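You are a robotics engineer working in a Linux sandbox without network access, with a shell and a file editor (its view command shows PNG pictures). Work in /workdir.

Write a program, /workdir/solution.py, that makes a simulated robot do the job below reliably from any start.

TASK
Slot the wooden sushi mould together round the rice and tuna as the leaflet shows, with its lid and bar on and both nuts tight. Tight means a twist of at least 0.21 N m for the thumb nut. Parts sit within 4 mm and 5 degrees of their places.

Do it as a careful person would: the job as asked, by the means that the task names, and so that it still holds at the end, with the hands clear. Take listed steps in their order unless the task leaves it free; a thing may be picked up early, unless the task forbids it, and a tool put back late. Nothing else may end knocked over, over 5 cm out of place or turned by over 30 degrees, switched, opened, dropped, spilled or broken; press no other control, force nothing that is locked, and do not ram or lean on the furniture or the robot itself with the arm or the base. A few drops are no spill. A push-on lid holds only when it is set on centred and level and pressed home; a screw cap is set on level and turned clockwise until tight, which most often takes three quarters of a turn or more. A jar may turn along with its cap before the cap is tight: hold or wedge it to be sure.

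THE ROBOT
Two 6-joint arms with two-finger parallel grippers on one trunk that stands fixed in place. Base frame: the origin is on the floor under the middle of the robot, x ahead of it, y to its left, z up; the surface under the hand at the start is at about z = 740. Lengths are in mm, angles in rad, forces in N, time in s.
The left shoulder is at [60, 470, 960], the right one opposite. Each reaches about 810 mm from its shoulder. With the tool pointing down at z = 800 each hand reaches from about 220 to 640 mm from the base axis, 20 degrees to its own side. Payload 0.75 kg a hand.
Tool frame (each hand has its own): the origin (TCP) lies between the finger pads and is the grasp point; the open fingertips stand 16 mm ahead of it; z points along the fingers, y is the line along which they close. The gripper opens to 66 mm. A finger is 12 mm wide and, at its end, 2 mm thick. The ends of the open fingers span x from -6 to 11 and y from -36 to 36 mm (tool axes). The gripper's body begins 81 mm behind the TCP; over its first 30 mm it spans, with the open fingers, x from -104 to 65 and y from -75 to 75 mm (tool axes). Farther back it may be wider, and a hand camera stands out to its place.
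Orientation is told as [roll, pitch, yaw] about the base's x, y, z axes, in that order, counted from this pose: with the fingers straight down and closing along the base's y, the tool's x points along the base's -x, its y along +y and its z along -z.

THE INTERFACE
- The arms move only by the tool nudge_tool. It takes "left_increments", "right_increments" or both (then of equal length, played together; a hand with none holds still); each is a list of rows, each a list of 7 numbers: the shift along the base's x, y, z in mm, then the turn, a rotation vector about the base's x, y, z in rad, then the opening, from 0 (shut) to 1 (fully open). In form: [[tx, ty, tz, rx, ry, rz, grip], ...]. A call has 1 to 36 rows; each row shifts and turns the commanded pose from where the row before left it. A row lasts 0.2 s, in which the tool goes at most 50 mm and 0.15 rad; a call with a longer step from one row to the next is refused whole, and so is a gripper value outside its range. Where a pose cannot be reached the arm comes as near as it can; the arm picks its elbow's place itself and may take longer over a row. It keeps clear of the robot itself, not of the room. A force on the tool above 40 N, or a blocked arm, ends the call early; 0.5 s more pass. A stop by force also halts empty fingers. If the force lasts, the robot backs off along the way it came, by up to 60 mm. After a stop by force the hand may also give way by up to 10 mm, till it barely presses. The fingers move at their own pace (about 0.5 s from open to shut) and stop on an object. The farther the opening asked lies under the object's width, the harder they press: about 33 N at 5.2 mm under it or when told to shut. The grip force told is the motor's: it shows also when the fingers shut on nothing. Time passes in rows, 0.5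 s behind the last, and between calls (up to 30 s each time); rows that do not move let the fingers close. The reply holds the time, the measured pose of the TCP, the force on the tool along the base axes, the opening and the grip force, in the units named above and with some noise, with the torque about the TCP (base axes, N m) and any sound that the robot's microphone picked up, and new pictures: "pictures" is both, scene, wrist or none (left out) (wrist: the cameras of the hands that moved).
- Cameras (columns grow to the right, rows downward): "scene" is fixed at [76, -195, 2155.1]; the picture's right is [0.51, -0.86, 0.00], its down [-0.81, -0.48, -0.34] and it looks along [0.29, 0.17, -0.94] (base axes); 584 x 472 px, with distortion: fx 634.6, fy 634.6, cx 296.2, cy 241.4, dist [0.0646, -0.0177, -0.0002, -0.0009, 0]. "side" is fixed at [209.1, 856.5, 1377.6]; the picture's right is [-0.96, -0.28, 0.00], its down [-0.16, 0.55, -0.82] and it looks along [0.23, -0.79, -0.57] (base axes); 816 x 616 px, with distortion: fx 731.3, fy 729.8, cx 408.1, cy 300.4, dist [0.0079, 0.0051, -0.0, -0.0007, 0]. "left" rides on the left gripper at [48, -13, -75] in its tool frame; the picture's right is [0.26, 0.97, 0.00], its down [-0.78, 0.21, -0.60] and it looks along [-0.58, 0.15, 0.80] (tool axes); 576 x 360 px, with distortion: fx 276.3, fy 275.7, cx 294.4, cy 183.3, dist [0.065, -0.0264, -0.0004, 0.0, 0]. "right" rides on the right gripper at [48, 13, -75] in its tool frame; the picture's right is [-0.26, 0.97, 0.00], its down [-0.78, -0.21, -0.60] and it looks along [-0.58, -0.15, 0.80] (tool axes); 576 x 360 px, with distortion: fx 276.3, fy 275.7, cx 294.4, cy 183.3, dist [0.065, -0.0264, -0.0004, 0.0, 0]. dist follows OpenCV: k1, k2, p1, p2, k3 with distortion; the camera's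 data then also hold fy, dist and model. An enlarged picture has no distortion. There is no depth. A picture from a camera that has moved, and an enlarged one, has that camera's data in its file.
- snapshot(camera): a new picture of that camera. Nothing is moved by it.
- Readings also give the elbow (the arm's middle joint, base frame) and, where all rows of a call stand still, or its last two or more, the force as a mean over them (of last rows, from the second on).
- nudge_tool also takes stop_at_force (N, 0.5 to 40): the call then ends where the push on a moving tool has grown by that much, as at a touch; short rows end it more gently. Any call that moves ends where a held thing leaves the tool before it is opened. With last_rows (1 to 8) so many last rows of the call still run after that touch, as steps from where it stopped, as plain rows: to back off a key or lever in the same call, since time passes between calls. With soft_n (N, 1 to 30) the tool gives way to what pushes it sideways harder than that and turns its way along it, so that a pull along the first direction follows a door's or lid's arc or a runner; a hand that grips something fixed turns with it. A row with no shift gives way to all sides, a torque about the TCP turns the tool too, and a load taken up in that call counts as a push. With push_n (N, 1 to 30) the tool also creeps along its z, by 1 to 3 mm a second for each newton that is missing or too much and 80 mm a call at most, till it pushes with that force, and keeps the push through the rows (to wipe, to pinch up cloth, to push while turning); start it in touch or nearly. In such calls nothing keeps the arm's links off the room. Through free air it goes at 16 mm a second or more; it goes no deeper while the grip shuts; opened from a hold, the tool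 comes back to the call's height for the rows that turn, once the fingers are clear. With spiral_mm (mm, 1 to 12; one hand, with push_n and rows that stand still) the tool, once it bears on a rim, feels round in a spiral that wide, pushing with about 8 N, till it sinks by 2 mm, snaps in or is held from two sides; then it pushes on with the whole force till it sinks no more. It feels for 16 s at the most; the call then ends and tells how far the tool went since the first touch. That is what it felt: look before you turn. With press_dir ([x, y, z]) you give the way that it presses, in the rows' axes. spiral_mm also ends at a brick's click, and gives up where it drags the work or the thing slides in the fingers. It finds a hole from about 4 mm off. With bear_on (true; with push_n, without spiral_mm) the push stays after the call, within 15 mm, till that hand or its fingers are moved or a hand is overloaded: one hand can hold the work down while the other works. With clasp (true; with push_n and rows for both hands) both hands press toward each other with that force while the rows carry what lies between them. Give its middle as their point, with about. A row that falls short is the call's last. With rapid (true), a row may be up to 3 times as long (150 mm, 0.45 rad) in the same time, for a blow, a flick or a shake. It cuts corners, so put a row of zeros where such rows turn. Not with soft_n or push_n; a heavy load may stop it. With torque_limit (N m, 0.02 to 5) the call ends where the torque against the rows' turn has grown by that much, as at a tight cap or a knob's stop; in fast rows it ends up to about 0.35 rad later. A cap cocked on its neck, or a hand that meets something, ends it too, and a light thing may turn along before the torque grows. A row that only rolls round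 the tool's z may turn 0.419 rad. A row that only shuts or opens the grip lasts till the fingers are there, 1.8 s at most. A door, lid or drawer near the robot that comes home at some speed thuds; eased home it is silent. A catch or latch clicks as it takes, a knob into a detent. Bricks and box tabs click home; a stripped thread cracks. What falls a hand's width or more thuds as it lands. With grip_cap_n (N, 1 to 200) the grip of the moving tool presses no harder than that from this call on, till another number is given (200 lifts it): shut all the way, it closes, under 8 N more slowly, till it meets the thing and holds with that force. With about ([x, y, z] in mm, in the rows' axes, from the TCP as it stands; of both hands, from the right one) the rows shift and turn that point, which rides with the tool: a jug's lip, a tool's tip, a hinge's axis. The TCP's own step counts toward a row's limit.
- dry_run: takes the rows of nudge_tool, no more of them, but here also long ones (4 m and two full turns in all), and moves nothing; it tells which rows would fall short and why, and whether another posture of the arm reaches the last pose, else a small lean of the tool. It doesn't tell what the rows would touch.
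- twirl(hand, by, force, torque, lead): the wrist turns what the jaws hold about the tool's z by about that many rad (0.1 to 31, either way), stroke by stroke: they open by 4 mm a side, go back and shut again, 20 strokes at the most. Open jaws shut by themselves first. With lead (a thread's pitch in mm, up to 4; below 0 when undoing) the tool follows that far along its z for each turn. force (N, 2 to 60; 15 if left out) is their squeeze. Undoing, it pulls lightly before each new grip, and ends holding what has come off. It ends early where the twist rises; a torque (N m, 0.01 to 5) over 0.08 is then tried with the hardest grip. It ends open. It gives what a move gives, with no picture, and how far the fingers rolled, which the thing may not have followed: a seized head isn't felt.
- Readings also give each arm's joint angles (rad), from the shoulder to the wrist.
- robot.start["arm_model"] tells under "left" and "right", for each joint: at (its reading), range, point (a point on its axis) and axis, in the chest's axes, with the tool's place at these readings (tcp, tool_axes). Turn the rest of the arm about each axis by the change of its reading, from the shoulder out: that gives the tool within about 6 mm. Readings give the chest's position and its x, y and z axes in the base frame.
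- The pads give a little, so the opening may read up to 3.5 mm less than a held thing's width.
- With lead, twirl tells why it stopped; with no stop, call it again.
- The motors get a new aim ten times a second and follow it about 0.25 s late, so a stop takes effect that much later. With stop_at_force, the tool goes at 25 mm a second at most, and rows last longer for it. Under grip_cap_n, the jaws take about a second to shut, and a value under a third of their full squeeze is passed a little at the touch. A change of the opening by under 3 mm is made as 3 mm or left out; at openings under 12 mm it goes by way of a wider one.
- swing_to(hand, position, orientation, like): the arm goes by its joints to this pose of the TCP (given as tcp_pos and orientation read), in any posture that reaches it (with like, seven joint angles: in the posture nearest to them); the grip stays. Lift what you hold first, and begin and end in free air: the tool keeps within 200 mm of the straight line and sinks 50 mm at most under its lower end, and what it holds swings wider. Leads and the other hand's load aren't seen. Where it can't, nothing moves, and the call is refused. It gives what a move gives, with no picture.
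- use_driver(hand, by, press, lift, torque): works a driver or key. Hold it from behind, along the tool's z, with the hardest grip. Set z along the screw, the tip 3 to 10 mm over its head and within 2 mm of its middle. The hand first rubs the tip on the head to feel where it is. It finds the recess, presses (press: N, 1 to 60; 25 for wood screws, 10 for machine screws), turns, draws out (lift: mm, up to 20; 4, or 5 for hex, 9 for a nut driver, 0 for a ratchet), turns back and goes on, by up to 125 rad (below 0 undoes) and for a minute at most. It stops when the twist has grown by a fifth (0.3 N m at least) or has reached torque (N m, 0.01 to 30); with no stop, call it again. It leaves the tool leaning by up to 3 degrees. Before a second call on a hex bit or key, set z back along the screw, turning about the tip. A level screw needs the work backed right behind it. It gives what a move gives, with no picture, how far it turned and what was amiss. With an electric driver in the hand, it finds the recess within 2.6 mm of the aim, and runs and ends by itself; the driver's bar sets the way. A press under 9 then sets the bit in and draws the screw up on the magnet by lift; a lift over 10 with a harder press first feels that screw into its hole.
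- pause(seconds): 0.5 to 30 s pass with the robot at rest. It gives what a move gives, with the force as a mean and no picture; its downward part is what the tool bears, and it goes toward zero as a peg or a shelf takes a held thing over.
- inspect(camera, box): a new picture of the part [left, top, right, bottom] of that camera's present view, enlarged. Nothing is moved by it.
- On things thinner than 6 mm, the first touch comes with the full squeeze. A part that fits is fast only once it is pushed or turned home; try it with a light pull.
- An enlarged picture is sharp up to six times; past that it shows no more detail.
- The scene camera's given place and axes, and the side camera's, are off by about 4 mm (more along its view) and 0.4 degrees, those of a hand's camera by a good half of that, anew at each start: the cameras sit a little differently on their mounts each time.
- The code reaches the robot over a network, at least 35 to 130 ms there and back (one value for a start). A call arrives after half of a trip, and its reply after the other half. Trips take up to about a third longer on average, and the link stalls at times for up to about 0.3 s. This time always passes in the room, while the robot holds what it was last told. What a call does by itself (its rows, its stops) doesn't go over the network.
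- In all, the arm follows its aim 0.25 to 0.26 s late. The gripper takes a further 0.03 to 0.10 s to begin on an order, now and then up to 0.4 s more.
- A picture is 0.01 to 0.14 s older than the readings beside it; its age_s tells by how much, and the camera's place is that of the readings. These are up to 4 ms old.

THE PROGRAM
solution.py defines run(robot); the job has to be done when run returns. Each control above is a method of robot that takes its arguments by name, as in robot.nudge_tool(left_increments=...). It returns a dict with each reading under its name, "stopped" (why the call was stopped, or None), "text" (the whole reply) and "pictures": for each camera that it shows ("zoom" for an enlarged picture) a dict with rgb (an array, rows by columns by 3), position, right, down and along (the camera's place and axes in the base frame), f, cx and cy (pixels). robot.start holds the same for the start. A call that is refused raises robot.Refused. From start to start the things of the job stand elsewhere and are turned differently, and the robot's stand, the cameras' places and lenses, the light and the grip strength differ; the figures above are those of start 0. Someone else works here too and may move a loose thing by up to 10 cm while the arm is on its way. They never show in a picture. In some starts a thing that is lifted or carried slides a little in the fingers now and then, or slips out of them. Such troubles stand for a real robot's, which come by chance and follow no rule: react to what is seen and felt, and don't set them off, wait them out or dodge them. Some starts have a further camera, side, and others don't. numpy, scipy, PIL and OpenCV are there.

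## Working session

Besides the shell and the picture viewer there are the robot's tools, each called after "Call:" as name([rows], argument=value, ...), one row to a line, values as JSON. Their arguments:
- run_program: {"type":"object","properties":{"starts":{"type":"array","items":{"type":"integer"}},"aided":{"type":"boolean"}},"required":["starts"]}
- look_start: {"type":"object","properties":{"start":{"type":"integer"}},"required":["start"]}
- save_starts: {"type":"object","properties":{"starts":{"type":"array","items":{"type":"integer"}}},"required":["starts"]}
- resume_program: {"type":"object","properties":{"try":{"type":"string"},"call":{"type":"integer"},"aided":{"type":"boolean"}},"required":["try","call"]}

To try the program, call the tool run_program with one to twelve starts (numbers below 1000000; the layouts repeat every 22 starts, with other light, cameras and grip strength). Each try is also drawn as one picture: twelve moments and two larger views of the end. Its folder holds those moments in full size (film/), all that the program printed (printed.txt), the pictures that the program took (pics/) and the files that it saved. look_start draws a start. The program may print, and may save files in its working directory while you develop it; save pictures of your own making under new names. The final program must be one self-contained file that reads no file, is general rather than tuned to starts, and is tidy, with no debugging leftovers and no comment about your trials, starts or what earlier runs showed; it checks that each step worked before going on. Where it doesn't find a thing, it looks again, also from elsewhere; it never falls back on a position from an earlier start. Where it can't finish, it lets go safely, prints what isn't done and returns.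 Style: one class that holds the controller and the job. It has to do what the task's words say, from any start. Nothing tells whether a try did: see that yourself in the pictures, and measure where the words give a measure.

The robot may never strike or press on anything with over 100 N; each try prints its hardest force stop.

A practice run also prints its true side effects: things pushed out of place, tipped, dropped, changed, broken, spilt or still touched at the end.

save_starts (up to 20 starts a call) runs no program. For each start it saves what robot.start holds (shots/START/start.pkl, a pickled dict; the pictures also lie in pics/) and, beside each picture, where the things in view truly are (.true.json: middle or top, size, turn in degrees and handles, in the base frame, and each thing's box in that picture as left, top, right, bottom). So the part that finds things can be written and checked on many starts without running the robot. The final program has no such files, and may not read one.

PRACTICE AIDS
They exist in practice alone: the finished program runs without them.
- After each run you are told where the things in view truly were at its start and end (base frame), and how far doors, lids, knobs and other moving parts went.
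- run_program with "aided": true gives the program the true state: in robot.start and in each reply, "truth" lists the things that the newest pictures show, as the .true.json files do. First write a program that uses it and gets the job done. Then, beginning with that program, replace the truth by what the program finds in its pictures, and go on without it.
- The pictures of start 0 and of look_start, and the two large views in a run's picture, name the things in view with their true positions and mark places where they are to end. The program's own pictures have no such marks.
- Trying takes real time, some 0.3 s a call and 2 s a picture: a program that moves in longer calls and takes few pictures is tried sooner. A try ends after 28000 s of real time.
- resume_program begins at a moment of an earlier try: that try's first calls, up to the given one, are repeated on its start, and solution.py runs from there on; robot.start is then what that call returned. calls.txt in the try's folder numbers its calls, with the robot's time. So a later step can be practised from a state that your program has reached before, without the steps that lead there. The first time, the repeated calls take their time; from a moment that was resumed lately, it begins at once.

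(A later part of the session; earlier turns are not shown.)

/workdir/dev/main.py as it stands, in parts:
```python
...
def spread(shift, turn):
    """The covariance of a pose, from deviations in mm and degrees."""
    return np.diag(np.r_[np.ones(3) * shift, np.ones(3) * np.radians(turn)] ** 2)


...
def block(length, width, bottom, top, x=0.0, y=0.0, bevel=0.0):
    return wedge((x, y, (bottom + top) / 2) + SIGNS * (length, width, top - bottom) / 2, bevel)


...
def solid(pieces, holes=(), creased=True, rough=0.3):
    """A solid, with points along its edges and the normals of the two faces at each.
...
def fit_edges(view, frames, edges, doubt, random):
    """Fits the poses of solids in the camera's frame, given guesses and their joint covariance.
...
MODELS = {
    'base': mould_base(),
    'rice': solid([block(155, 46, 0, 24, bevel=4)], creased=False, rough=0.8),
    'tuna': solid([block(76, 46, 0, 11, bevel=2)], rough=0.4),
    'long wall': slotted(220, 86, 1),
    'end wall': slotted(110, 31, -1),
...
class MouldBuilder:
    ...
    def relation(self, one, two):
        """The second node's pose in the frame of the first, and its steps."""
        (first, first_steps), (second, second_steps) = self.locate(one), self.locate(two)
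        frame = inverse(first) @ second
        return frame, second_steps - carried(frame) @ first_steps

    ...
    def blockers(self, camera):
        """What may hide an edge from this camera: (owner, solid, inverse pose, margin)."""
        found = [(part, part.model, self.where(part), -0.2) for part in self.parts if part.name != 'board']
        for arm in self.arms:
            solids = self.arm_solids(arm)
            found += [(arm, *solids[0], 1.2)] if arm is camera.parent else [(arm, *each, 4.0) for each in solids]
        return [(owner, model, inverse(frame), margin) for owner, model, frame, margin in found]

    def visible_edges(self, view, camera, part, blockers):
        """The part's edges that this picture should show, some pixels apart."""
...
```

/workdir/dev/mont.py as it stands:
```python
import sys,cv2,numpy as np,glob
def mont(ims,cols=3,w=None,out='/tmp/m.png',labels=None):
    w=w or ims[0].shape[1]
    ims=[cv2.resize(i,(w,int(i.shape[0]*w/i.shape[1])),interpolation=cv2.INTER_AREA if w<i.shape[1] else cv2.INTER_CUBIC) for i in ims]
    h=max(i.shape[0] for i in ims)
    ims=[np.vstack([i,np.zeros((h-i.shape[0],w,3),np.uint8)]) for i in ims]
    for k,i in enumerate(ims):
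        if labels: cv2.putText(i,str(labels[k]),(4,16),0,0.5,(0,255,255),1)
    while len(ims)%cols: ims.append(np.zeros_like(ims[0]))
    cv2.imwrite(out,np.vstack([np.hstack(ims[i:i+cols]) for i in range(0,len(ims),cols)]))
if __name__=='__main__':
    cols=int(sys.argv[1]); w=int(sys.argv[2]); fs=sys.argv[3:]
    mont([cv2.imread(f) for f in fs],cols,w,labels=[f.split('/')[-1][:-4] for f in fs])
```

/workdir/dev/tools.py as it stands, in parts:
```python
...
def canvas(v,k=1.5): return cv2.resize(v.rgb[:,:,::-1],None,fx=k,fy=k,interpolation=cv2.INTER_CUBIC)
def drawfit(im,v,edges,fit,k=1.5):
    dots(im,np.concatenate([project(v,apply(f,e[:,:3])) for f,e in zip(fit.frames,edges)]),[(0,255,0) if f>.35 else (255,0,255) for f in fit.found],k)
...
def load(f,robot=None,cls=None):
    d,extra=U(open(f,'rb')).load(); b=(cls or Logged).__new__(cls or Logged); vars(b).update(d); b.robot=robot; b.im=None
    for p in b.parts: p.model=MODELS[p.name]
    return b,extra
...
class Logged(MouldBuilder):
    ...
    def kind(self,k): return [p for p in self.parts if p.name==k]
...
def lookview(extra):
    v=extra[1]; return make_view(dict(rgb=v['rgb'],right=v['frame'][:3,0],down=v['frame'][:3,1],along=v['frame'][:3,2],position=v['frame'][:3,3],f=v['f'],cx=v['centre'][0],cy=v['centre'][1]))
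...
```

Call:
run_program(starts=[7,9])

```text
start 7: the program ran to its end; ended at 193 s after 69 calls; force stops 0; side effects: none; picture: runs/016_start7/film.png
truly, at the start (base frame, mm): mould base middle [452.0, 20.0, 815.0], turned -90.0 degrees; rice bar middle [362.0, 347.0, 761.0], turned -50.0 degrees; tuna slice middle [499.0, 392.0, 754.0], turned 162.0 degrees; tuna slice middle [460.0, 220.0, 754.0], turned 1.0 degrees; long wall middle [392.0, -260.0, 774.0], turned -90.0 degrees; long wall middle [447.0, -260.0, 774.0], turned -90.0 degrees; end wall middle [507.0, -215.0, 774.0], turned -90.0 degrees; end wall middle [562.0, -215.0, 774.0], turned -90.0 degrees; mould lid middle [608.0, 273.0, 765.0], turned -112.0 degrees; clamp bar middle [567.0, 20.0, 756.0], turned -90.0 degrees; thumb nut middle [578.0, -313.0, 757.0], turned -77.0 degrees; thumb nut middle [585.0, -423.0, 748.0], turned 110.0 degrees; black cutting board middle [507.0, 20.0, 748.0], turned -90.0 degrees
truly, at the end (base frame, mm): mould base middle [452.0, 20.0, 815.0], turned -90.0 degrees; rice bar middle [362.0, 347.0, 761.0], turned -50.0 degrees; tuna slice middle [499.0, 392.0, 754.0], turned 162.0 degrees; tuna slice middle [460.0, 220.0, 754.0], turned 1.0 degrees; long wall middle [392.0, -260.0, 774.0], turned -90.0 degrees; long wall middle [447.0, -260.0, 774.0], turned -90.0 degrees; end wall middle [507.0, -215.0, 774.0], turned -90.0 degrees; end wall middle [562.0, -215.0, 774.0], turned -90.0 degrees; mould lid middle [608.0, 273.0, 765.0], turned -112.0 degrees; clamp bar middle [567.0, 20.0, 756.0], turned -90.0 degrees; thumb nut middle [578.0, -313.0, 757.0], turned -77.0 degrees; thumb nut middle [585.0, -423.0, 748.0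], turned 110.0 degrees; black cutting board middle [507.0, 20.0, 748.0], turned -90.0 degrees

start 9: the program ran to its end; ended at 190 s after 69 calls; force stops 0; side effects: none; picture: runs/016_start9/film.png
truly, at the start (base frame, mm): mould base middle [452.0, 70.0, 815.0], turned -90.0 degrees; rice bar middle [366.0, 379.0, 761.0], turned 59.0 degrees; tuna slice middle [490.0, 353.0, 754.0], turned 1.0 degrees; tuna slice middle [345.0, 240.0, 752.0], turned -86.0 degrees; long wall middle [392.0, -210.0, 774.0], turned -90.0 degrees; long wall middle [447.0, -210.0, 774.0], turned -90.0 degrees; end wall middle [507.0, -165.0, 774.0], turned -90.0 degrees; end wall middle [562.0, -165.0, 774.0], turned -90.0 degrees; mould lid middle [556.0, 430.0, 765.0], turned 179.0 degrees; clamp bar middle [616.0, 100.0, 756.0], turned 106.0 degrees; thumb nut middle [501.0, -373.0, 748.0], turned -113.0 degrees; thumb nut middle [668.0, -202.0, 753.0], turned 56.0 degrees; black cutting board middle [507.0, 70.0, 748.0], turned -90.0 degrees
truly, at the end (base frame, mm): mould base middle [452.0, 70.0, 815.0], turned -90.0 degrees; rice bar middle [366.0, 379.0, 761.0], turned 59.0 degrees; tuna slice middle [490.0, 353.0, 754.0], turned 1.0 degrees; tuna slice middle [345.0, 240.0, 752.0], turned -86.0 degrees; long wall middle [392.0, -210.0, 774.0], turned -90.0 degrees; long wall middle [447.0, -210.0, 774.0], turned -90.0 degrees; end wall middle [507.0, -165.0, 774.0], turned -90.0 degrees; end wall middle [562.0, -165.0, 774.0], turned -90.0 degrees; mould lid middle [556.0, 430.0, 765.0], turned 179.0 degrees; clamp bar middle [616.0, 100.0, 756.0], turned 106.0 degrees; thumb nut middle [501.0, -373.0, 748.0], turned -113.0 degrees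; thumb nut middle [668.0, -202.0, 753.0], turned 56.0 degrees; black cutting board middle [507.0, 70.0, 748.0], turned -90.0 degrees
```

```bash
cd /workdir/runs; grep -v travel 016_start7/log.txt | cut -c1-135; grep band 016_start9/log.txt
```

```text
[14] far band 1 [ 2.8 13.9 28.5  9.5 11.   1.8]
[18] far band -1 [ 6.1 25.  -8.5 -7.9 -1.3  5.6]
[22] far band 1 [-1.4 11.6 27.6 16.4 10.  -2.8]
[27] far band -1 [  6.2  16.2 -20.6 -10.6 -12.8   5.2]
[37] far old hover [ 0.2  1.2 -0. ] [ 1.  1.  1. -1. -1.  1.]
[39]     -12 [-1.  -1.6 -1.1] [  1.5  -9.1  21.7  -3.9 -13.9   1.7] dq [ -0.   13.5  15.6  -4.4 -26.1  13.7]
[41]     -24 [0.9 1.1 2.9] [-0.4 -7.1  5.  -4.1 -9.   3.8] dq [ -0.   14.8  13.3  -4.7 -25.1  13.5]
[44]     -36 [ 1.  -1.1 -0.6] [ -2.   -7.   16.2  -3.5 -14.5   7. ] dq [ -0.   16.1  11.   -4.9 -24.1  13.2]
[45]     -48 [-0.5  2.9  1. ] [ 2.4  0.1 -2.4 -3.3 -8.9  7. ] dq [ -0.   17.2   8.8  -5.1 -23.1  13. ]
[57] far cmd hover [-0.1 -0.3 -0.7] [ 1.  1.  1. -1. -1.  1.]
[59]     -12 [-0.9  0.4  0.3] [ 0.6 -1.8  1.4  3.5 -2.  -2.6] dq [ -0.   13.5  15.6  -4.4 -26.1  13.7]
[60]     -24 [-1.   0.3  0.5] [ 0.7 -2.6  2.3  3.5 -2.  -2.5] dq [ -0.   14.8  13.3  -4.7 -25.1  13.5]
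[62]     -36 [-1.1  0.5  1.5] [ 1.3 -3.4  0.8  2.8  0.1 -1.1] dq [ -0.   16.1  11.   -4.9 -24.1  13.2]
[64]     -48 [-1.  -0.2 -0.5] [ 1.  -1.6  4.3  1.7 -2.7 -0.5] dq [ -0.   17.2   8.8  -5.1 -23.1  13. ]
[76] far cmd hover [ 0.1 -0.8 -1.4] [ 1.  1.  1. -1. -1.  1.]
[78]     -12 [-0.6 -0.3  0. ] [ 0.8 -3.6  6.8 -0.3 -4.5  2.2] dq [ -0.   13.5  15.6  -4.4 -26.1  13.7]
[79]     -24 [-0.8 -0.7 -0.7] [ 1.3 -1.1  4.6 -0.8 -0.6  2.9] dq [ -0.   14.8  13.3  -4.7 -25.1  13.5]
[81]     -36 [-0.8 -1.2  0.2] [ 0.7 -7.5 13.9 -1.1 -7.3  3.7] dq [ -0.   16.1  11.   -4.9 -24.1  13.2]
[83]     -48 [-0.6 -1.1 -1.9] [ 0.8 -0.5  7.8 -1.6 -4.1  4.4] dq [ -0.   17.2   8.8  -5.1 -23.1  13. ]
[94] far one hover [-0.2 -0.3  1. ] [ 1.  1.  1. -1. -1.  1.]
[99]     -48 [0.1 0.2 1.7] [-0.5 -5.   3.6  0.6 -3.2 -5.7] dq [ -0.   61.6  48.7 -19.  -98.4  53.4]
[109] near band 1 [-3.3 15.2 21.4 10.   8.2 -6. ]
[113] near band -1 [10.1 13.5 -3.2 -1.  -2.5 10.4]
[118] near band 1 [-0.9 14.1 19.   5.3  7.9 -5.4]
[122] near band -1 [ 5.2 15.   0.  -0.1 -0.2  7.1]
[132] near old hover [-0.5 -0.6 -0.1] [ 1.  1.  1. -1. -1.  1.]
[134]     -12 [-1.6  0.5 -0.8] [ 2.2  1.4  0.8  4.1 -0.2  4.1] dq [  0.   20.1  13.8   0.  -33.9  -0. ]
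[136]     -24 [ 0.8 -0.5 -1.3] [-0.9  2.7  0.7 -3.3 -2.7 -6.1] dq [  0.   21.2  12.3   0.  -33.5  -0. ]
[138]     -36 [ 0.3 -1.2 -0.6] [-2.1 -1.2  4.5  0.  -3.3  4.9] dq [  0.   22.3  10.7   0.  -33.   -0. ]
[140]     -48 [-1.6 -0.7 -0.9] [-0.4 -3.   9.2  7.6 -8.3 -5.1] dq [  0.   23.3   9.1   0.  -32.5  -0. ]
[151] near cmd hover [ 0.1  0.2 -0.5] [ 1.  1.  1. -1. -1.  1.]
[153]     -12 [-0.3  0.1 -0.3] [ 0.  -1.1  3.   1.8 -4.5  1. ] dq [  0.   20.1  13.8   0.  -33.9  -0. ]
[155]     -24 [-0.4 -0.5 -0.1] [-0.5 -2.9  5.3  1.9 -5.   0.4] dq [  0.   21.2  12.3   0.  -33.5  -0. ]
[156]     -36 [-0.2 -0.1  0.2] [-0.4 -2.2  3.   1.9 -3.4  0.4] dq [  0.   22.3  10.7   0.  -33.   -0. ]
[158]     -48 [-0.1 -0.3 -0.5] [-0.9 -1.1  4.1  2.  -5.5 -0.1] dq [  0.   23.3   9.1   0.  -32.5  -0. ]
[170] near cmd hover [-0.7 -1.1 -0.8] [ 1.  1.  1. -1. -1.  1.]
[172]     -12 [-0.4  0.2 -0.2] [ 0.6 -0.7  1.9  1.2 -3.  -0.1] dq [  0.   20.1  13.8   0.  -33.9  -0. ]
[173]     -24 [-0.1  0.1 -0.1] [-0.2 -0.7  1.5  1.2 -2.6 -0.9] dq [  0.   21.2  12.3   0.  -33.5  -0. ]
[175]     -36 [-0.6 -0.6 -0.2] [ 0.5 -1.8  3.9  0.  -2.1  0.5] dq [  0.   22.3  10.7   0.  -33.   -0. ]
[177]     -48 [-0.4 -0.1  0.7] [ 1.  -3.6  3.3 -0.9 -2.5  1.5] dq [  0.   23.3   9.1   0.  -32.5  -0. ]
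[188] near one hover [ 0.4 -0.  -1.1] [ 1.  1.  1. -1. -1.  1.]
[193]     -48 [-0.3  0.6  0.4] [ 1.3  2.  -5.2  0.2  6.8 -0.9] dq [   0.    86.9   45.9    0.1 -132.8   -0.1]
[13] far band 1 [-0.3 21.5 43.2 11.4 24.1 -2.8]
[17] far band -1 [  1.5  14.6 -20.2  -1.4 -11.7  -1.9]
[22] far band 1 [ 1.7 19.2 38.6  9.1 20.8 -1.2]
[26] far band -1 [  4.8  15.  -23.6  -6.6 -11.2   2.6]
[107] near band 1 [-5.  21.7 28.8  9.5 14.  -0.7]
[111] near band -1 [ 4.7  6.6 -9.8  4.3 -4.3 -2.5]
[115] near band 1 [-0.3 20.8 26.3  2.8 12.3  3.3]
[119] near band -1 [  5.3   5.7 -11.6   5.5  -7.   -1.5]
```

```bash
cd /workdir/dev; cat > tune.py <<'E'
from tools import *
import glob
def cases(kind,runs,minedges=30,maxn=40,near=500):
    out=[]
    for r in runs:
        for f in sorted(glob.glob(f'/workdir/runs/{r}/look/*.pkl')):
            b,e=load(f); b.quiet=True
            cam={'scene':b.scene,'left':b.left.camera,'right':b.right.camera}[e[0]]
            for p in b.kind(kind):
                T=b.relation(cam,p)[0]
                if T[2,3]<20 or e[1]['f']/T[2,3]<276/near or abs(T[0,3]/T[2,3]*e[1]['f'])>350 or abs(T[1,3]/T[2,3]*e[1]['f'])>250: continue
                out.append((f,b,cam,p,e))
    rng=np.random.default_rng(0); rng.shuffle(out); res=[]
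    for f,b,cam,p,e in out:
        v=lookview(e); bl=b.blockers(cam)
        if len(b.visible_edges(v,cam,p,bl))>=minedges: res.append((f,b,cam,p,v,bl))
        if len(res)>=maxn: break
    return res
def score(C,model,doubt=spread(1.5,1.5),draw=False):
    S=[];ims=[]
    for f,b,cam,p,v,bl in C:
        p.model=model; ed=[b.visible_edges(v,cam,p,bl)]; fr=[b.relation(cam,p)[0]]
        if len(ed[0])<8: continue
        fit=fit_edges(v,fr,ed,doubt,np.random.default_rng(0)); S.append(fit.support[0])
        if draw: im=canvas(v); drawfit(im,v,ed,fit); ims.append(im)
    return (np.array(S),ims) if draw else np.array(S)
E
python - <<'E'
from tune import *
R=['015_start0','015_start5','015_start7','015_start11']
C=cases('rice',R,50,36)
for L,W,Hh,bv,rg in [(155,46,24,4,.8),(155,46,24,2,.8),(155,46,24,3,.8),(155,46,24,5,.8),(155,46,24,6,.8),(155,46,24,4,.5),(155,46,24,4,1.2),(153,46,24,4,.8),(157,46,24,4,.8),(155,45,24,4,.8),(155,47,24,4,.8),(155,46,23,4,.8),(155,46,25,4,.8)]:
    S=score(C,solid([block(L,W,0,Hh,bevel=bv)],creased=False,rough=rg)); print(L,W,Hh,bv,rg,round(S.mean(),3),round(np.percentile(S,15),2))
S,ims=score(C[:9],MODELS['rice'],draw=True); mont(ims,3,560,labels=S.round(2))
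E
```

```text
155 46 24 4 0.8 0.747 0.63
155 46 24 2 0.8 0.652 0.55
155 46 24 3 0.8 0.704 0.6
155 46 24 5 0.8 0.766 0.66
155 46 24 6 0.8 0.741 0.6
155 46 24 4 0.5 0.709 0.64
155 46 24 4 1.2 0.792 0.68
153 46 24 4 0.8 0.731 0.63
157 46 24 4 0.8 0.747 0.63
155 45 24 4 0.8 0.748 0.65
155 47 24 4 0.8 0.623 0.53
155 46 23 4 0.8 0.745 0.64
155 46 25 4 0.8 0.708 0.6Traceback (most recent call last):
  File "<stdin>", line 6, in <module>
  File "/workdir/dev/mont.py", line 8, in mont
    if labels: cv2.putText(i,str(labels[k]),(4,16),0,0.5,(0,255,255),1)
       ^^^^^^
ValueError: The truth value of an array with more than one element is ambiguous. Use a.any() or a.all()
```

View /tmp/m.png

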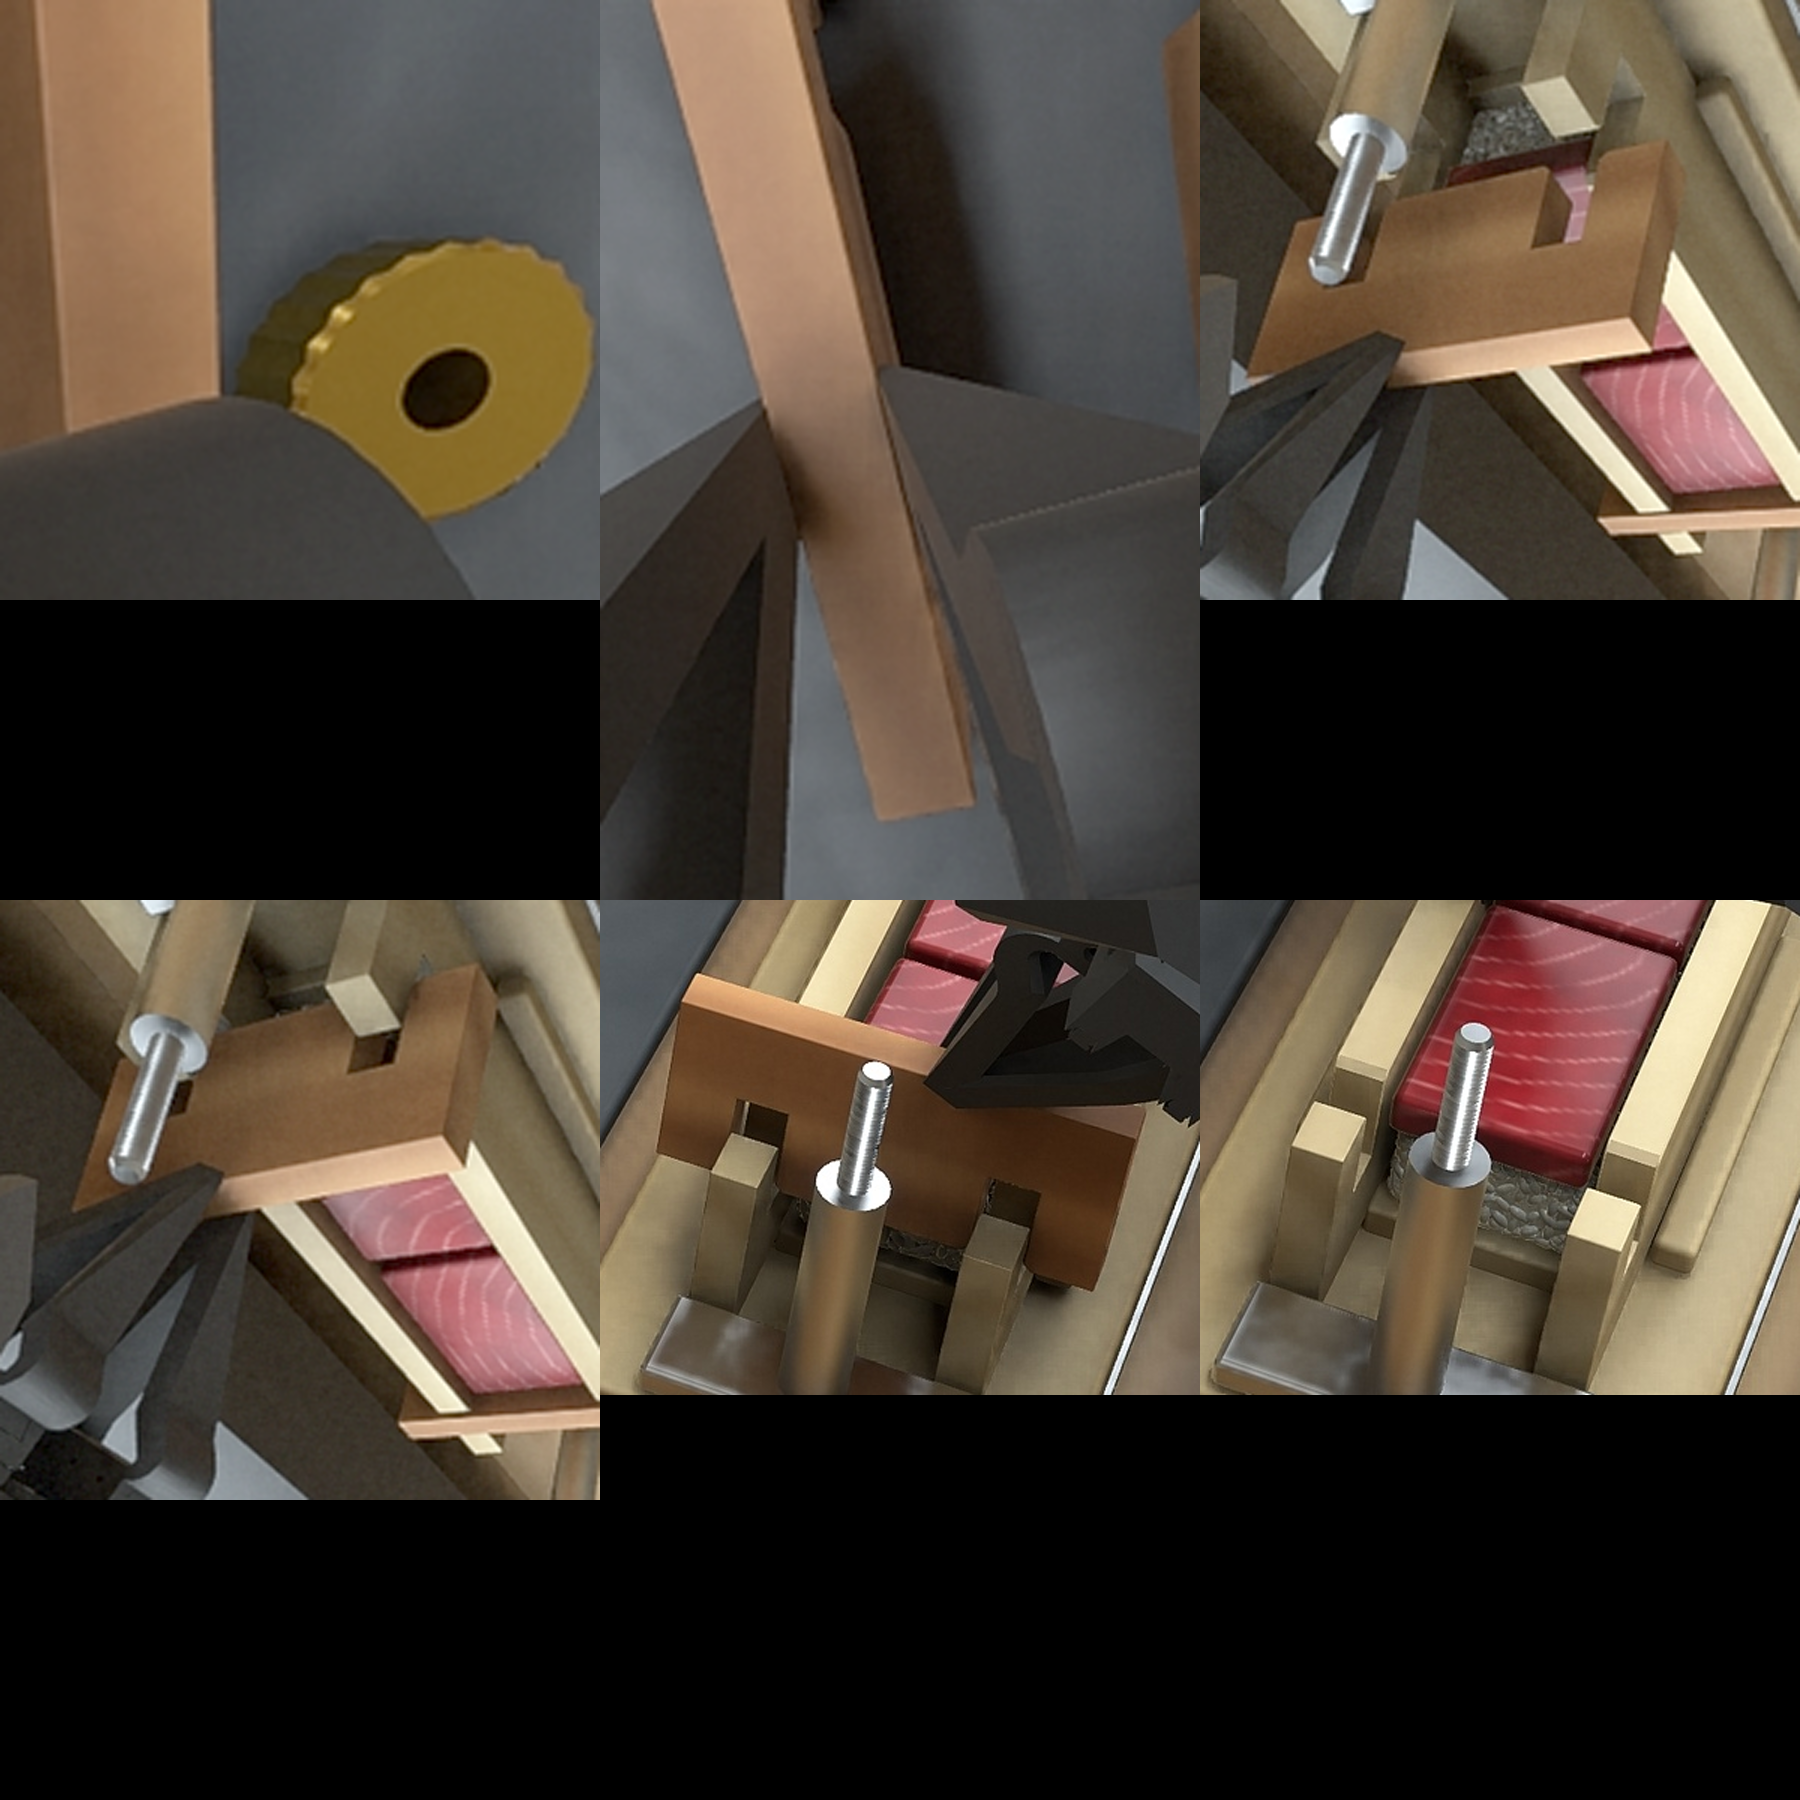

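```bash
cd /workdir; ls dev dev/src runs; wc -l dev/src/*.py dev/*.py
```

```text
dev:
__pycache__
build.py
dimfit.py
ed.py
exp1.py
exp2.py
exp3.py
fingerfit.py
fingerfit2.py
geom.py
head.py
kin.py
layouts.py
main.py
mont.py
offl1.py
regress.py
src
tools.py
tune.py
util.py

dev/src:
a_geometry.py
b_vision.py
c_models.py
d_estimate.py
e_motion.py
f_handle.py

runs:
003_start0
004_start0
005_start0
006_start7
007_start11
007_start21
007_start5
007_start6
008_start7
009_start7
010_start7
011_start7
012_start0
012_start11
012_start5
012_start7
013_start5
014_start5
015_start0
015_start11
015_start5
015_start7
016_start7
016_start9
   204 dev/src/a_geometry.py
    95 dev/src/b_vision.py
   161 dev/src/c_models.py
   225 dev/src/d_estimate.py
   158 dev/src/e_motion.py
   294 dev/src/f_handle.py
     2 dev/build.py
    83 dev/dimfit.py
     5 dev/ed.py
    70 dev/exp1.py
    30 dev/exp2.py
    22 dev/exp3.py
    24 dev/fingerfit.py
    54 dev/fingerfit2.py
   164 dev/geom.py
    29 dev/head.py
    29 dev/kin.py
    24 dev/layouts.py
  1137 dev/main.py
    13 dev/mont.py
    27 dev/offl1.py
    29 dev/regress.py
    88 dev/tools.py
    26 dev/tune.py
     8 dev/util.py
  3001 total
```

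```bash
cd /workdir/dev; cat src/a_geometry.py src/b_vision.py
```

```text
import functools
import itertools

import cv2
import numpy as np
from scipy.linalg import block_diag
from scipy.spatial.transform import Rotation

X, Y, Z = np.eye(3)
SIGNS = np.array(list(itertools.product((-1, 1), repeat=3)))


class Record:
    """A few named values."""

    def __init__(self, **values):
        vars(self).update(values)


class Setback(Exception):
    """A step has not worked."""


# ------------------------------------------------------------------ poses (4 x 4, mm)

def pose(place=(0, 0, 0), turn=(0, 0, 0)):
    """The pose with this origin and this rotation vector or matrix."""
    out, turn = np.eye(4), np.array(turn, float)
    out[:3, :3] = turn if turn.ndim == 2 else cv2.Rodrigues(turn)[0]
    out[:3, 3] = place
    return out


def lifted(frame, rise):
    return pose(Z * rise) @ frame


def inverse(frame):
    return pose(-frame[:3, :3].T @ frame[:3, 3], frame[:3, :3].T)


def rotvec(matrix):
    return Rotation.from_matrix(matrix[:3, :3]).as_rotvec()


def offset(start, end):
    """Shift and turn from one pose to another, in the axes of the first."""
    step = inverse(start) @ end
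    return np.r_[step[:3, 3], rotvec(step)]


def moved(frame, step):
    """The pose after a shift and turn in its own axes."""
    return frame @ pose(step[:3], step[3:])


def carried(frame):
    """The matrix that takes small steps of a parent to those of this child frame."""
    back = frame[:3, :3].T
    return np.block([[back, back @ np.cross(frame[:3, 3], np.eye(3))], [np.zeros((3, 3)), back]])


def apply(frame, points):
    return np.asarray(points, float) @ frame[:3, :3].T + frame[:3, 3]


def norm(vectors):
    return np.linalg.norm(vectors, axis=-1)


def unit(vectors):
    return vectors / (norm(vectors)[..., None] + 1e-12)


def heading(vector):
    return np.arctan2(vector[1], vector[0])


def wrap(angle, period=2 * np.pi):
    return (angle + period / 2) % period - period / 2


def spread(shift, turn):
    """The covariance of a pose, from deviations in mm and degrees."""
    return np.diag(np.r_[np.ones(3) * shift, np.ones(3) * np.radians(turn)] ** 2)


# ------------------------------------------------------------------ solids and their edges

SPACING = 2.5


def strung(start, end):
    """Evenly spaced points between two ends."""
    count = max(1, round(norm(end - start) / SPACING))
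    return start + np.outer((np.arange(count) + 0.5) / count, end - start)


def wedge(corners, bevel=0.0):
    """A convex six-sided piece, from its corners in the order of SIGNS."""
    planes, edges = {}, []
    for axis, sign in itertools.product(range(3), (-1, 1)):
        face = corners[SIGNS[:, axis] == sign]
        normal = unit(np.cross(face[3] - face[0], face[2] - face[1]))
        normal *= np.sign(normal @ (face.mean(0) - corners.mean(0)))
        planes[axis, sign] = np.r_[normal, -normal @ face.mean(0)]
    for one, two in itertools.combinations(planes, 2):
        if one[0] != two[0]:
            start, end = corners[(SIGNS[:, one[0]] == one[1]) & (SIGNS[:, two[0]] == two[1])]
            trim = (bevel + 0.3) * unit(end - start)
            edges.append([[*point, *planes[one][:3], *planes[two][:3]] for point in strung(start + trim, end - trim)])
    return Record(planes=np.array(list(planes.values())), edges=edges, bevel=bevel, corners=corners, round=False)


def block(length, width, bottom, top, x=0.0, y=0.0, bevel=0.0):
    return wedge((x, y, (bottom + top) / 2) + SIGNS * (length, width, top - bottom) / 2, bevel)


def rod(diameter, bottom, top, x=0.0, bevel=0.0):
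    """An upright cylinder."""
    count = max(16, round(np.pi * diameter / SPACING))
    angles = np.arange(count) * 2 * np.pi / count
    radials = np.c_[np.cos(angles), np.sin(angles), np.zeros(count)]
    sides = np.c_[radials, -diameter / 2 * np.cos(np.pi / count) - x * radials[:, 0]]
    edges = [[[*(diameter / 2 * radial + (x, 0, height)), *end, *radial] for radial in arc]
             for height, end in ((bottom, -Z), (top, Z)) for arc in np.array_split(radials, 4)]
    return Record(planes=np.r_[sides, [[0, 0, -1, bottom], [0, 0, 1, -top]]], edges=edges, bevel=bevel,
                  corners=block(diameter, diameter, bottom, top, x).corners, round=True)


def clearance(model, points):
    """About how far each point lies outside the solid (below zero: inside)."""
    return np.min([(points @ piece.planes[:, :3].T + piece.planes[:, 3]).max(-1) for piece in model.pieces], 0)


def solid(pieces, holes=(), creased=True, rough=0.3):
    """A solid, with points along its edges and the normals of the two faces at each.

    Of a solid that is not creased only the silhouette shows in pictures. Its true edges may lie
    as far from these as it is rough.
    """
    model = Record(pieces=pieces, creased=creased, rough=rough)
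    edges = [(edge, piece.bevel, index >= len(pieces)) for index, piece in enumerate([*pieces, *holes])
             for edge in piece.edges]
    rows = np.array([[*row, bevel, bore, number] for number, (edge, bevel, bore) in enumerate(edges) for row in edge])
    points, first, second, bore = rows[:, :3], rows[:, 3:6], rows[:, 6:9], rows[:, 10] > 0
    probes = points + 0.2 * np.array([first - second, second - first, first + second])
    keep = (clearance(model, probes) > 0).all(0) | bore
    model.points, model.first, model.second = points[keep], first[keep], np.where(bore[:, None], -second, second)[keep]
    model.bevel, model.bore, model.edge = rows[keep, 9], bore[keep], rows[keep, 11].astype(int)
    corners = np.concatenate([piece.corners for piece in pieces])
    model.low, model.high = corners.min(0), corners.max(0)
    model.middle, model.size = (model.low + model.high) / 2, model.high - model.low
    model.box = model.middle + SIGNS * model.size / 2
    model.probes = np.concatenate([model.points[::max(3, len(model.points) // 300)],
                                   *(piece.corners for piece in pieces if not piece.round)])
    return model


def separation(one, two, frame):
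    """About how far apart two solids are, up to 30 mm, given the second one's pose in the first."""
    least = 30.0
    if norm(apply(frame, two.middle) - one.middle) < (norm(one.size) + norm(two.size)) / 2 + least:
        for model, points in ((one, apply(frame, two.probes)), (two, apply(inverse(frame), one.probes))):
            points = points[(np.abs(points - model.middle) < model.size / 2 + least).all(1)]
            least = clearance(model, points).min(initial=least) if len(points) else least
    return least


def hides(model, eye, points, margin=0.0):
    """Which of the points the solid, grown by the margin, hides from the eye (all in its frame)."""
    hidden = np.zeros(len(points), bool)
    for piece in model.pieces:
        normals, levels = piece.planes[:, :3], piece.planes[:, 3] - margin + 0.3 * piece.bevel
        start, slope = points @ normals.T + levels, (eye - points) @ normals.T
        share = -start / np.where(np.abs(slope) < 1e-9, 1e-9, slope)
        entering = slope <= -1e-9
        hidden |= np.where(entering, share, 0).max(1) < np.where(entering, 1, share).min(1).clip(max=1)
    return hidden


def outline(model, eye):
    """The edges that face the eye, as rows of a point, the edge's direction, its number and its roughness."""
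    sight = unit(eye - model.points)
    facing = np.c_[(sight * model.first).sum(1), (sight * model.second).sum(1)]
    along, normal = unit(np.cross(model.first, model.second)), unit(model.first + model.second)
    grazing = unit(np.cross(along, sight))
    grazing *= np.sign((grazing * normal).sum(1))[:, None]
    rim = (facing.min(1) < 0.05) & ~model.bore
    normal = np.where(rim[:, None], grazing, normal)
    points = model.points + model.bevel[:, None] * (normal - model.first - model.second)
    keep = (np.where(model.bore, facing[:, 0], facing.max(1)) > 0.05) & (rim | model.creased)
    parts = [np.c_[points, along, model.edge, normal][keep]]
    for piece in model.pieces:
        middle, half = piece.corners.mean(0), np.ptp(piece.corners, axis=0) / 2
        away = norm((eye - middle)[:2])
        for side in (-1, 1) if piece.round and away > 1.2 * half[0] else ():
            radial = pose(turn=Z * (heading(eye - middle) + side * np.arccos(half[0] / away)))[:3, 0]
            flank, reach = middle + half[0] * radial, Z * (half[2] - piece.bevel - 0.5)
            number = model.edge.max() + len(parts)
            parts.append([[*point, *Z, number, *radial] for point in strung(flank - reach, flank + reach)])
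    rows = np.concatenate(parts)
    rows = rows[~hides(model, eye, rows[:, :3] + 0.3 * rows[:, 7:], -0.1), :7]
    return np.c_[rows, np.full(len(rows), model.rough)]


# ------------------------------------------------------------------ finding a solid's edges in a picture

def picture_frame(picture):
    axes = np.c_[picture['right'], picture['down'], picture['along']]
    return pose(picture['position'], Rotation.from_matrix(axes).as_matrix())


def make_view(picture):
    """An undistorted picture as log brightness and two colour differences, so that edges count by contrast."""
    mixing = np.array([[0.58, 0.58, 0.58], [1.2, -1.2, 0], [0.7, 0.7, -1.4]], np.float32)
    image = cv2.GaussianBlur(np.log(picture['rgb'].astype(np.float32) + 25) @ mixing.T, (0, 0), 0.9)
    return Record(rgb=picture['rgb'], image=image, frame=picture_frame(picture), f=picture['f'],
                  centre=np.array([picture['cx'], picture['cy']]), size=np.array(image.shape[1::-1]))


def project(view, points):
    """Pixels of points given in the camera's frame."""
    return view.f * points[..., :2] / np.maximum(points[..., 2:], 1e-3) + view.centre


def in_picture(view, points, border=3):
    pixels = project(view, points)
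    return (points[..., 2] > 20) & ((pixels > border) & (pixels < view.size - 1 - border)).all(-1)


def sample(image, pixels):
    flat = pixels.astype(np.float32).reshape(len(pixels), -1, 2)
    values = cv2.remap(image, flat[..., 0], flat[..., 1], cv2.INTER_LINEAR, borderMode=cv2.BORDER_REPLICATE)
    return values.reshape(pixels.shape[:-1] + image.shape[2:])


def crossings(view, frame, edges):
    """Pixels of edge points, a stride across the edge at each, and the strides that a step of the solid moves it."""
    points, along = edges[:, :3], edges[:, 3:6]
    seen = apply(frame, points)
    pixels = project(view, seen)
    across = unit(project(view, apply(frame, points + 0.1 * along)) - pixels)[:, ::-1] * (-1, 1)
    slope = np.c_[across * view.f, -((pixels - view.centre) * across).sum(1)] / seen[:, 2:] @ frame[:3, :3]
    stride = (edges[:, 7:] * view.f / seen[:, 2:]).clip(1)
    return pixels, across * stride, np.c_[slope, np.cross(points, slope)] / stride


def edge_strengths(view, pixels, across, steps):
    """How clearly (0 to 1) an edge of the expected direction lies at each step across."""
    lines = pixels[:, None] + steps[None, :, None] * across[:, None]
    aside = across[:, None, ::-1] * (-2.5, 2.5)
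    one, two, three = (np.gradient(sample(view.image, lines + side * aside), 0.5, axis=1) for side in (-1, 0, 1))
    power = ((one + two + three) ** 2).sum(2)
    peak = (power > np.roll(power, 1, 1)) & (power >= np.roll(power, -1, 1))
    peak[:, [0, -1]] = False
    agreed = np.maximum((one * three).sum(2), 0)
    rival = cv2.dilate(agreed, np.ones((1, 21)))
    return peak * agreed / (agreed + 0.025 ** 2 + 0.1 * rival)


def fit_edges(view, frames, edges, doubt, random):
    """Fits the poses of solids in the camera's frame, given guesses and their joint covariance.

    Many guesses climb to ever sharper edges at once, and the best is refined. The result tells the
    poses, their covariance, and for each solid the share of its edges that the picture bears out.
    """
    guesses, firmness = frames, np.linalg.inv(doubt)
    owner = np.concatenate([np.full(len(each), index) for index, each in enumerate(edges)])
    fellows = np.concatenate([np.bincount(number)[number] for number in (each[:, 6].astype(int) for each in edges)])
    rough = np.concatenate([each[:, 7] * view.f / apply(frame, each[:, :3])[:, 2] for frame, each in zip(frames, edges)])
    noise, share = 0.6 ** 2 + fellows * rough.clip(0.3, 1) ** 2, 1 / np.sqrt(fellows)
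    rows, blur = np.arange(len(owner)), 100.0
    for scatter in (1.0, 0.3, 0.0):
        pixels, across, jacobians = zip(*(crossings(view, frame, each) for frame, each in zip(frames, edges)))
        pixels, across, jacobian = np.concatenate(pixels), np.concatenate(across), block_diag(*jacobians)
        blur = min(blur / 4, np.percentile(np.sqrt(((jacobian @ doubt) * jacobian).sum(1)), 90))
        reach = round(3 * blur) + 4
        steps = np.arange(-reach, reach + 0.1, 0.5)
        strength = edge_strengths(view, pixels, across, steps)
        home = np.concatenate([offset(frame, guess) for frame, guess in zip(frames, guesses)])
        count = int(min(15 * blur ** 2, 400)) if scatter and blur > 0.8 else 1
        tries = scatter * random.standard_normal((count, len(home))) @ np.linalg.cholesky(doubt).T
        tries[0] = 0
        gain = np.linalg.inv(0.6 * (jacobian.T / noise) @ jacobian + firmness)
        for width in [each for each in (8.0, 4.0, 2.0) if each < blur] + [1.2, 0.8]:
            kernel = np.exp(-0.5 * ((steps[:, None] - steps) / width) ** 2)
            mass = strength @ kernel
            pull = ((strength * steps) @ kernel - mass * steps) / (mass + 0.25) / noise[:, None]
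            for _ in range(5):
                index = (2 * (tries @ jacobian.T + reach) + 0.5).astype(int).clip(0, len(steps) - 1)
                tries += (pull[rows, index] @ jacobian - (tries - home) @ firmness) @ gain
        found = mass[rows, index].clip(max=1)
        best = np.argmax(found @ share - 0.25 * (((tries - home) @ firmness) * (tries - home)).sum(1))
        frames = [moved(frame, step) for frame, step in zip(frames, tries[best].reshape(-1, 6))]
    found = found[best]
    return Record(frames=frames, support=np.bincount(owner, found * share) / np.bincount(owner, share),
                  doubt=np.linalg.inv((jacobian.T * (found / (found + 0.25) / noise)) @ jacobian + firmness),
                  found=found, pixels=pixels)
```

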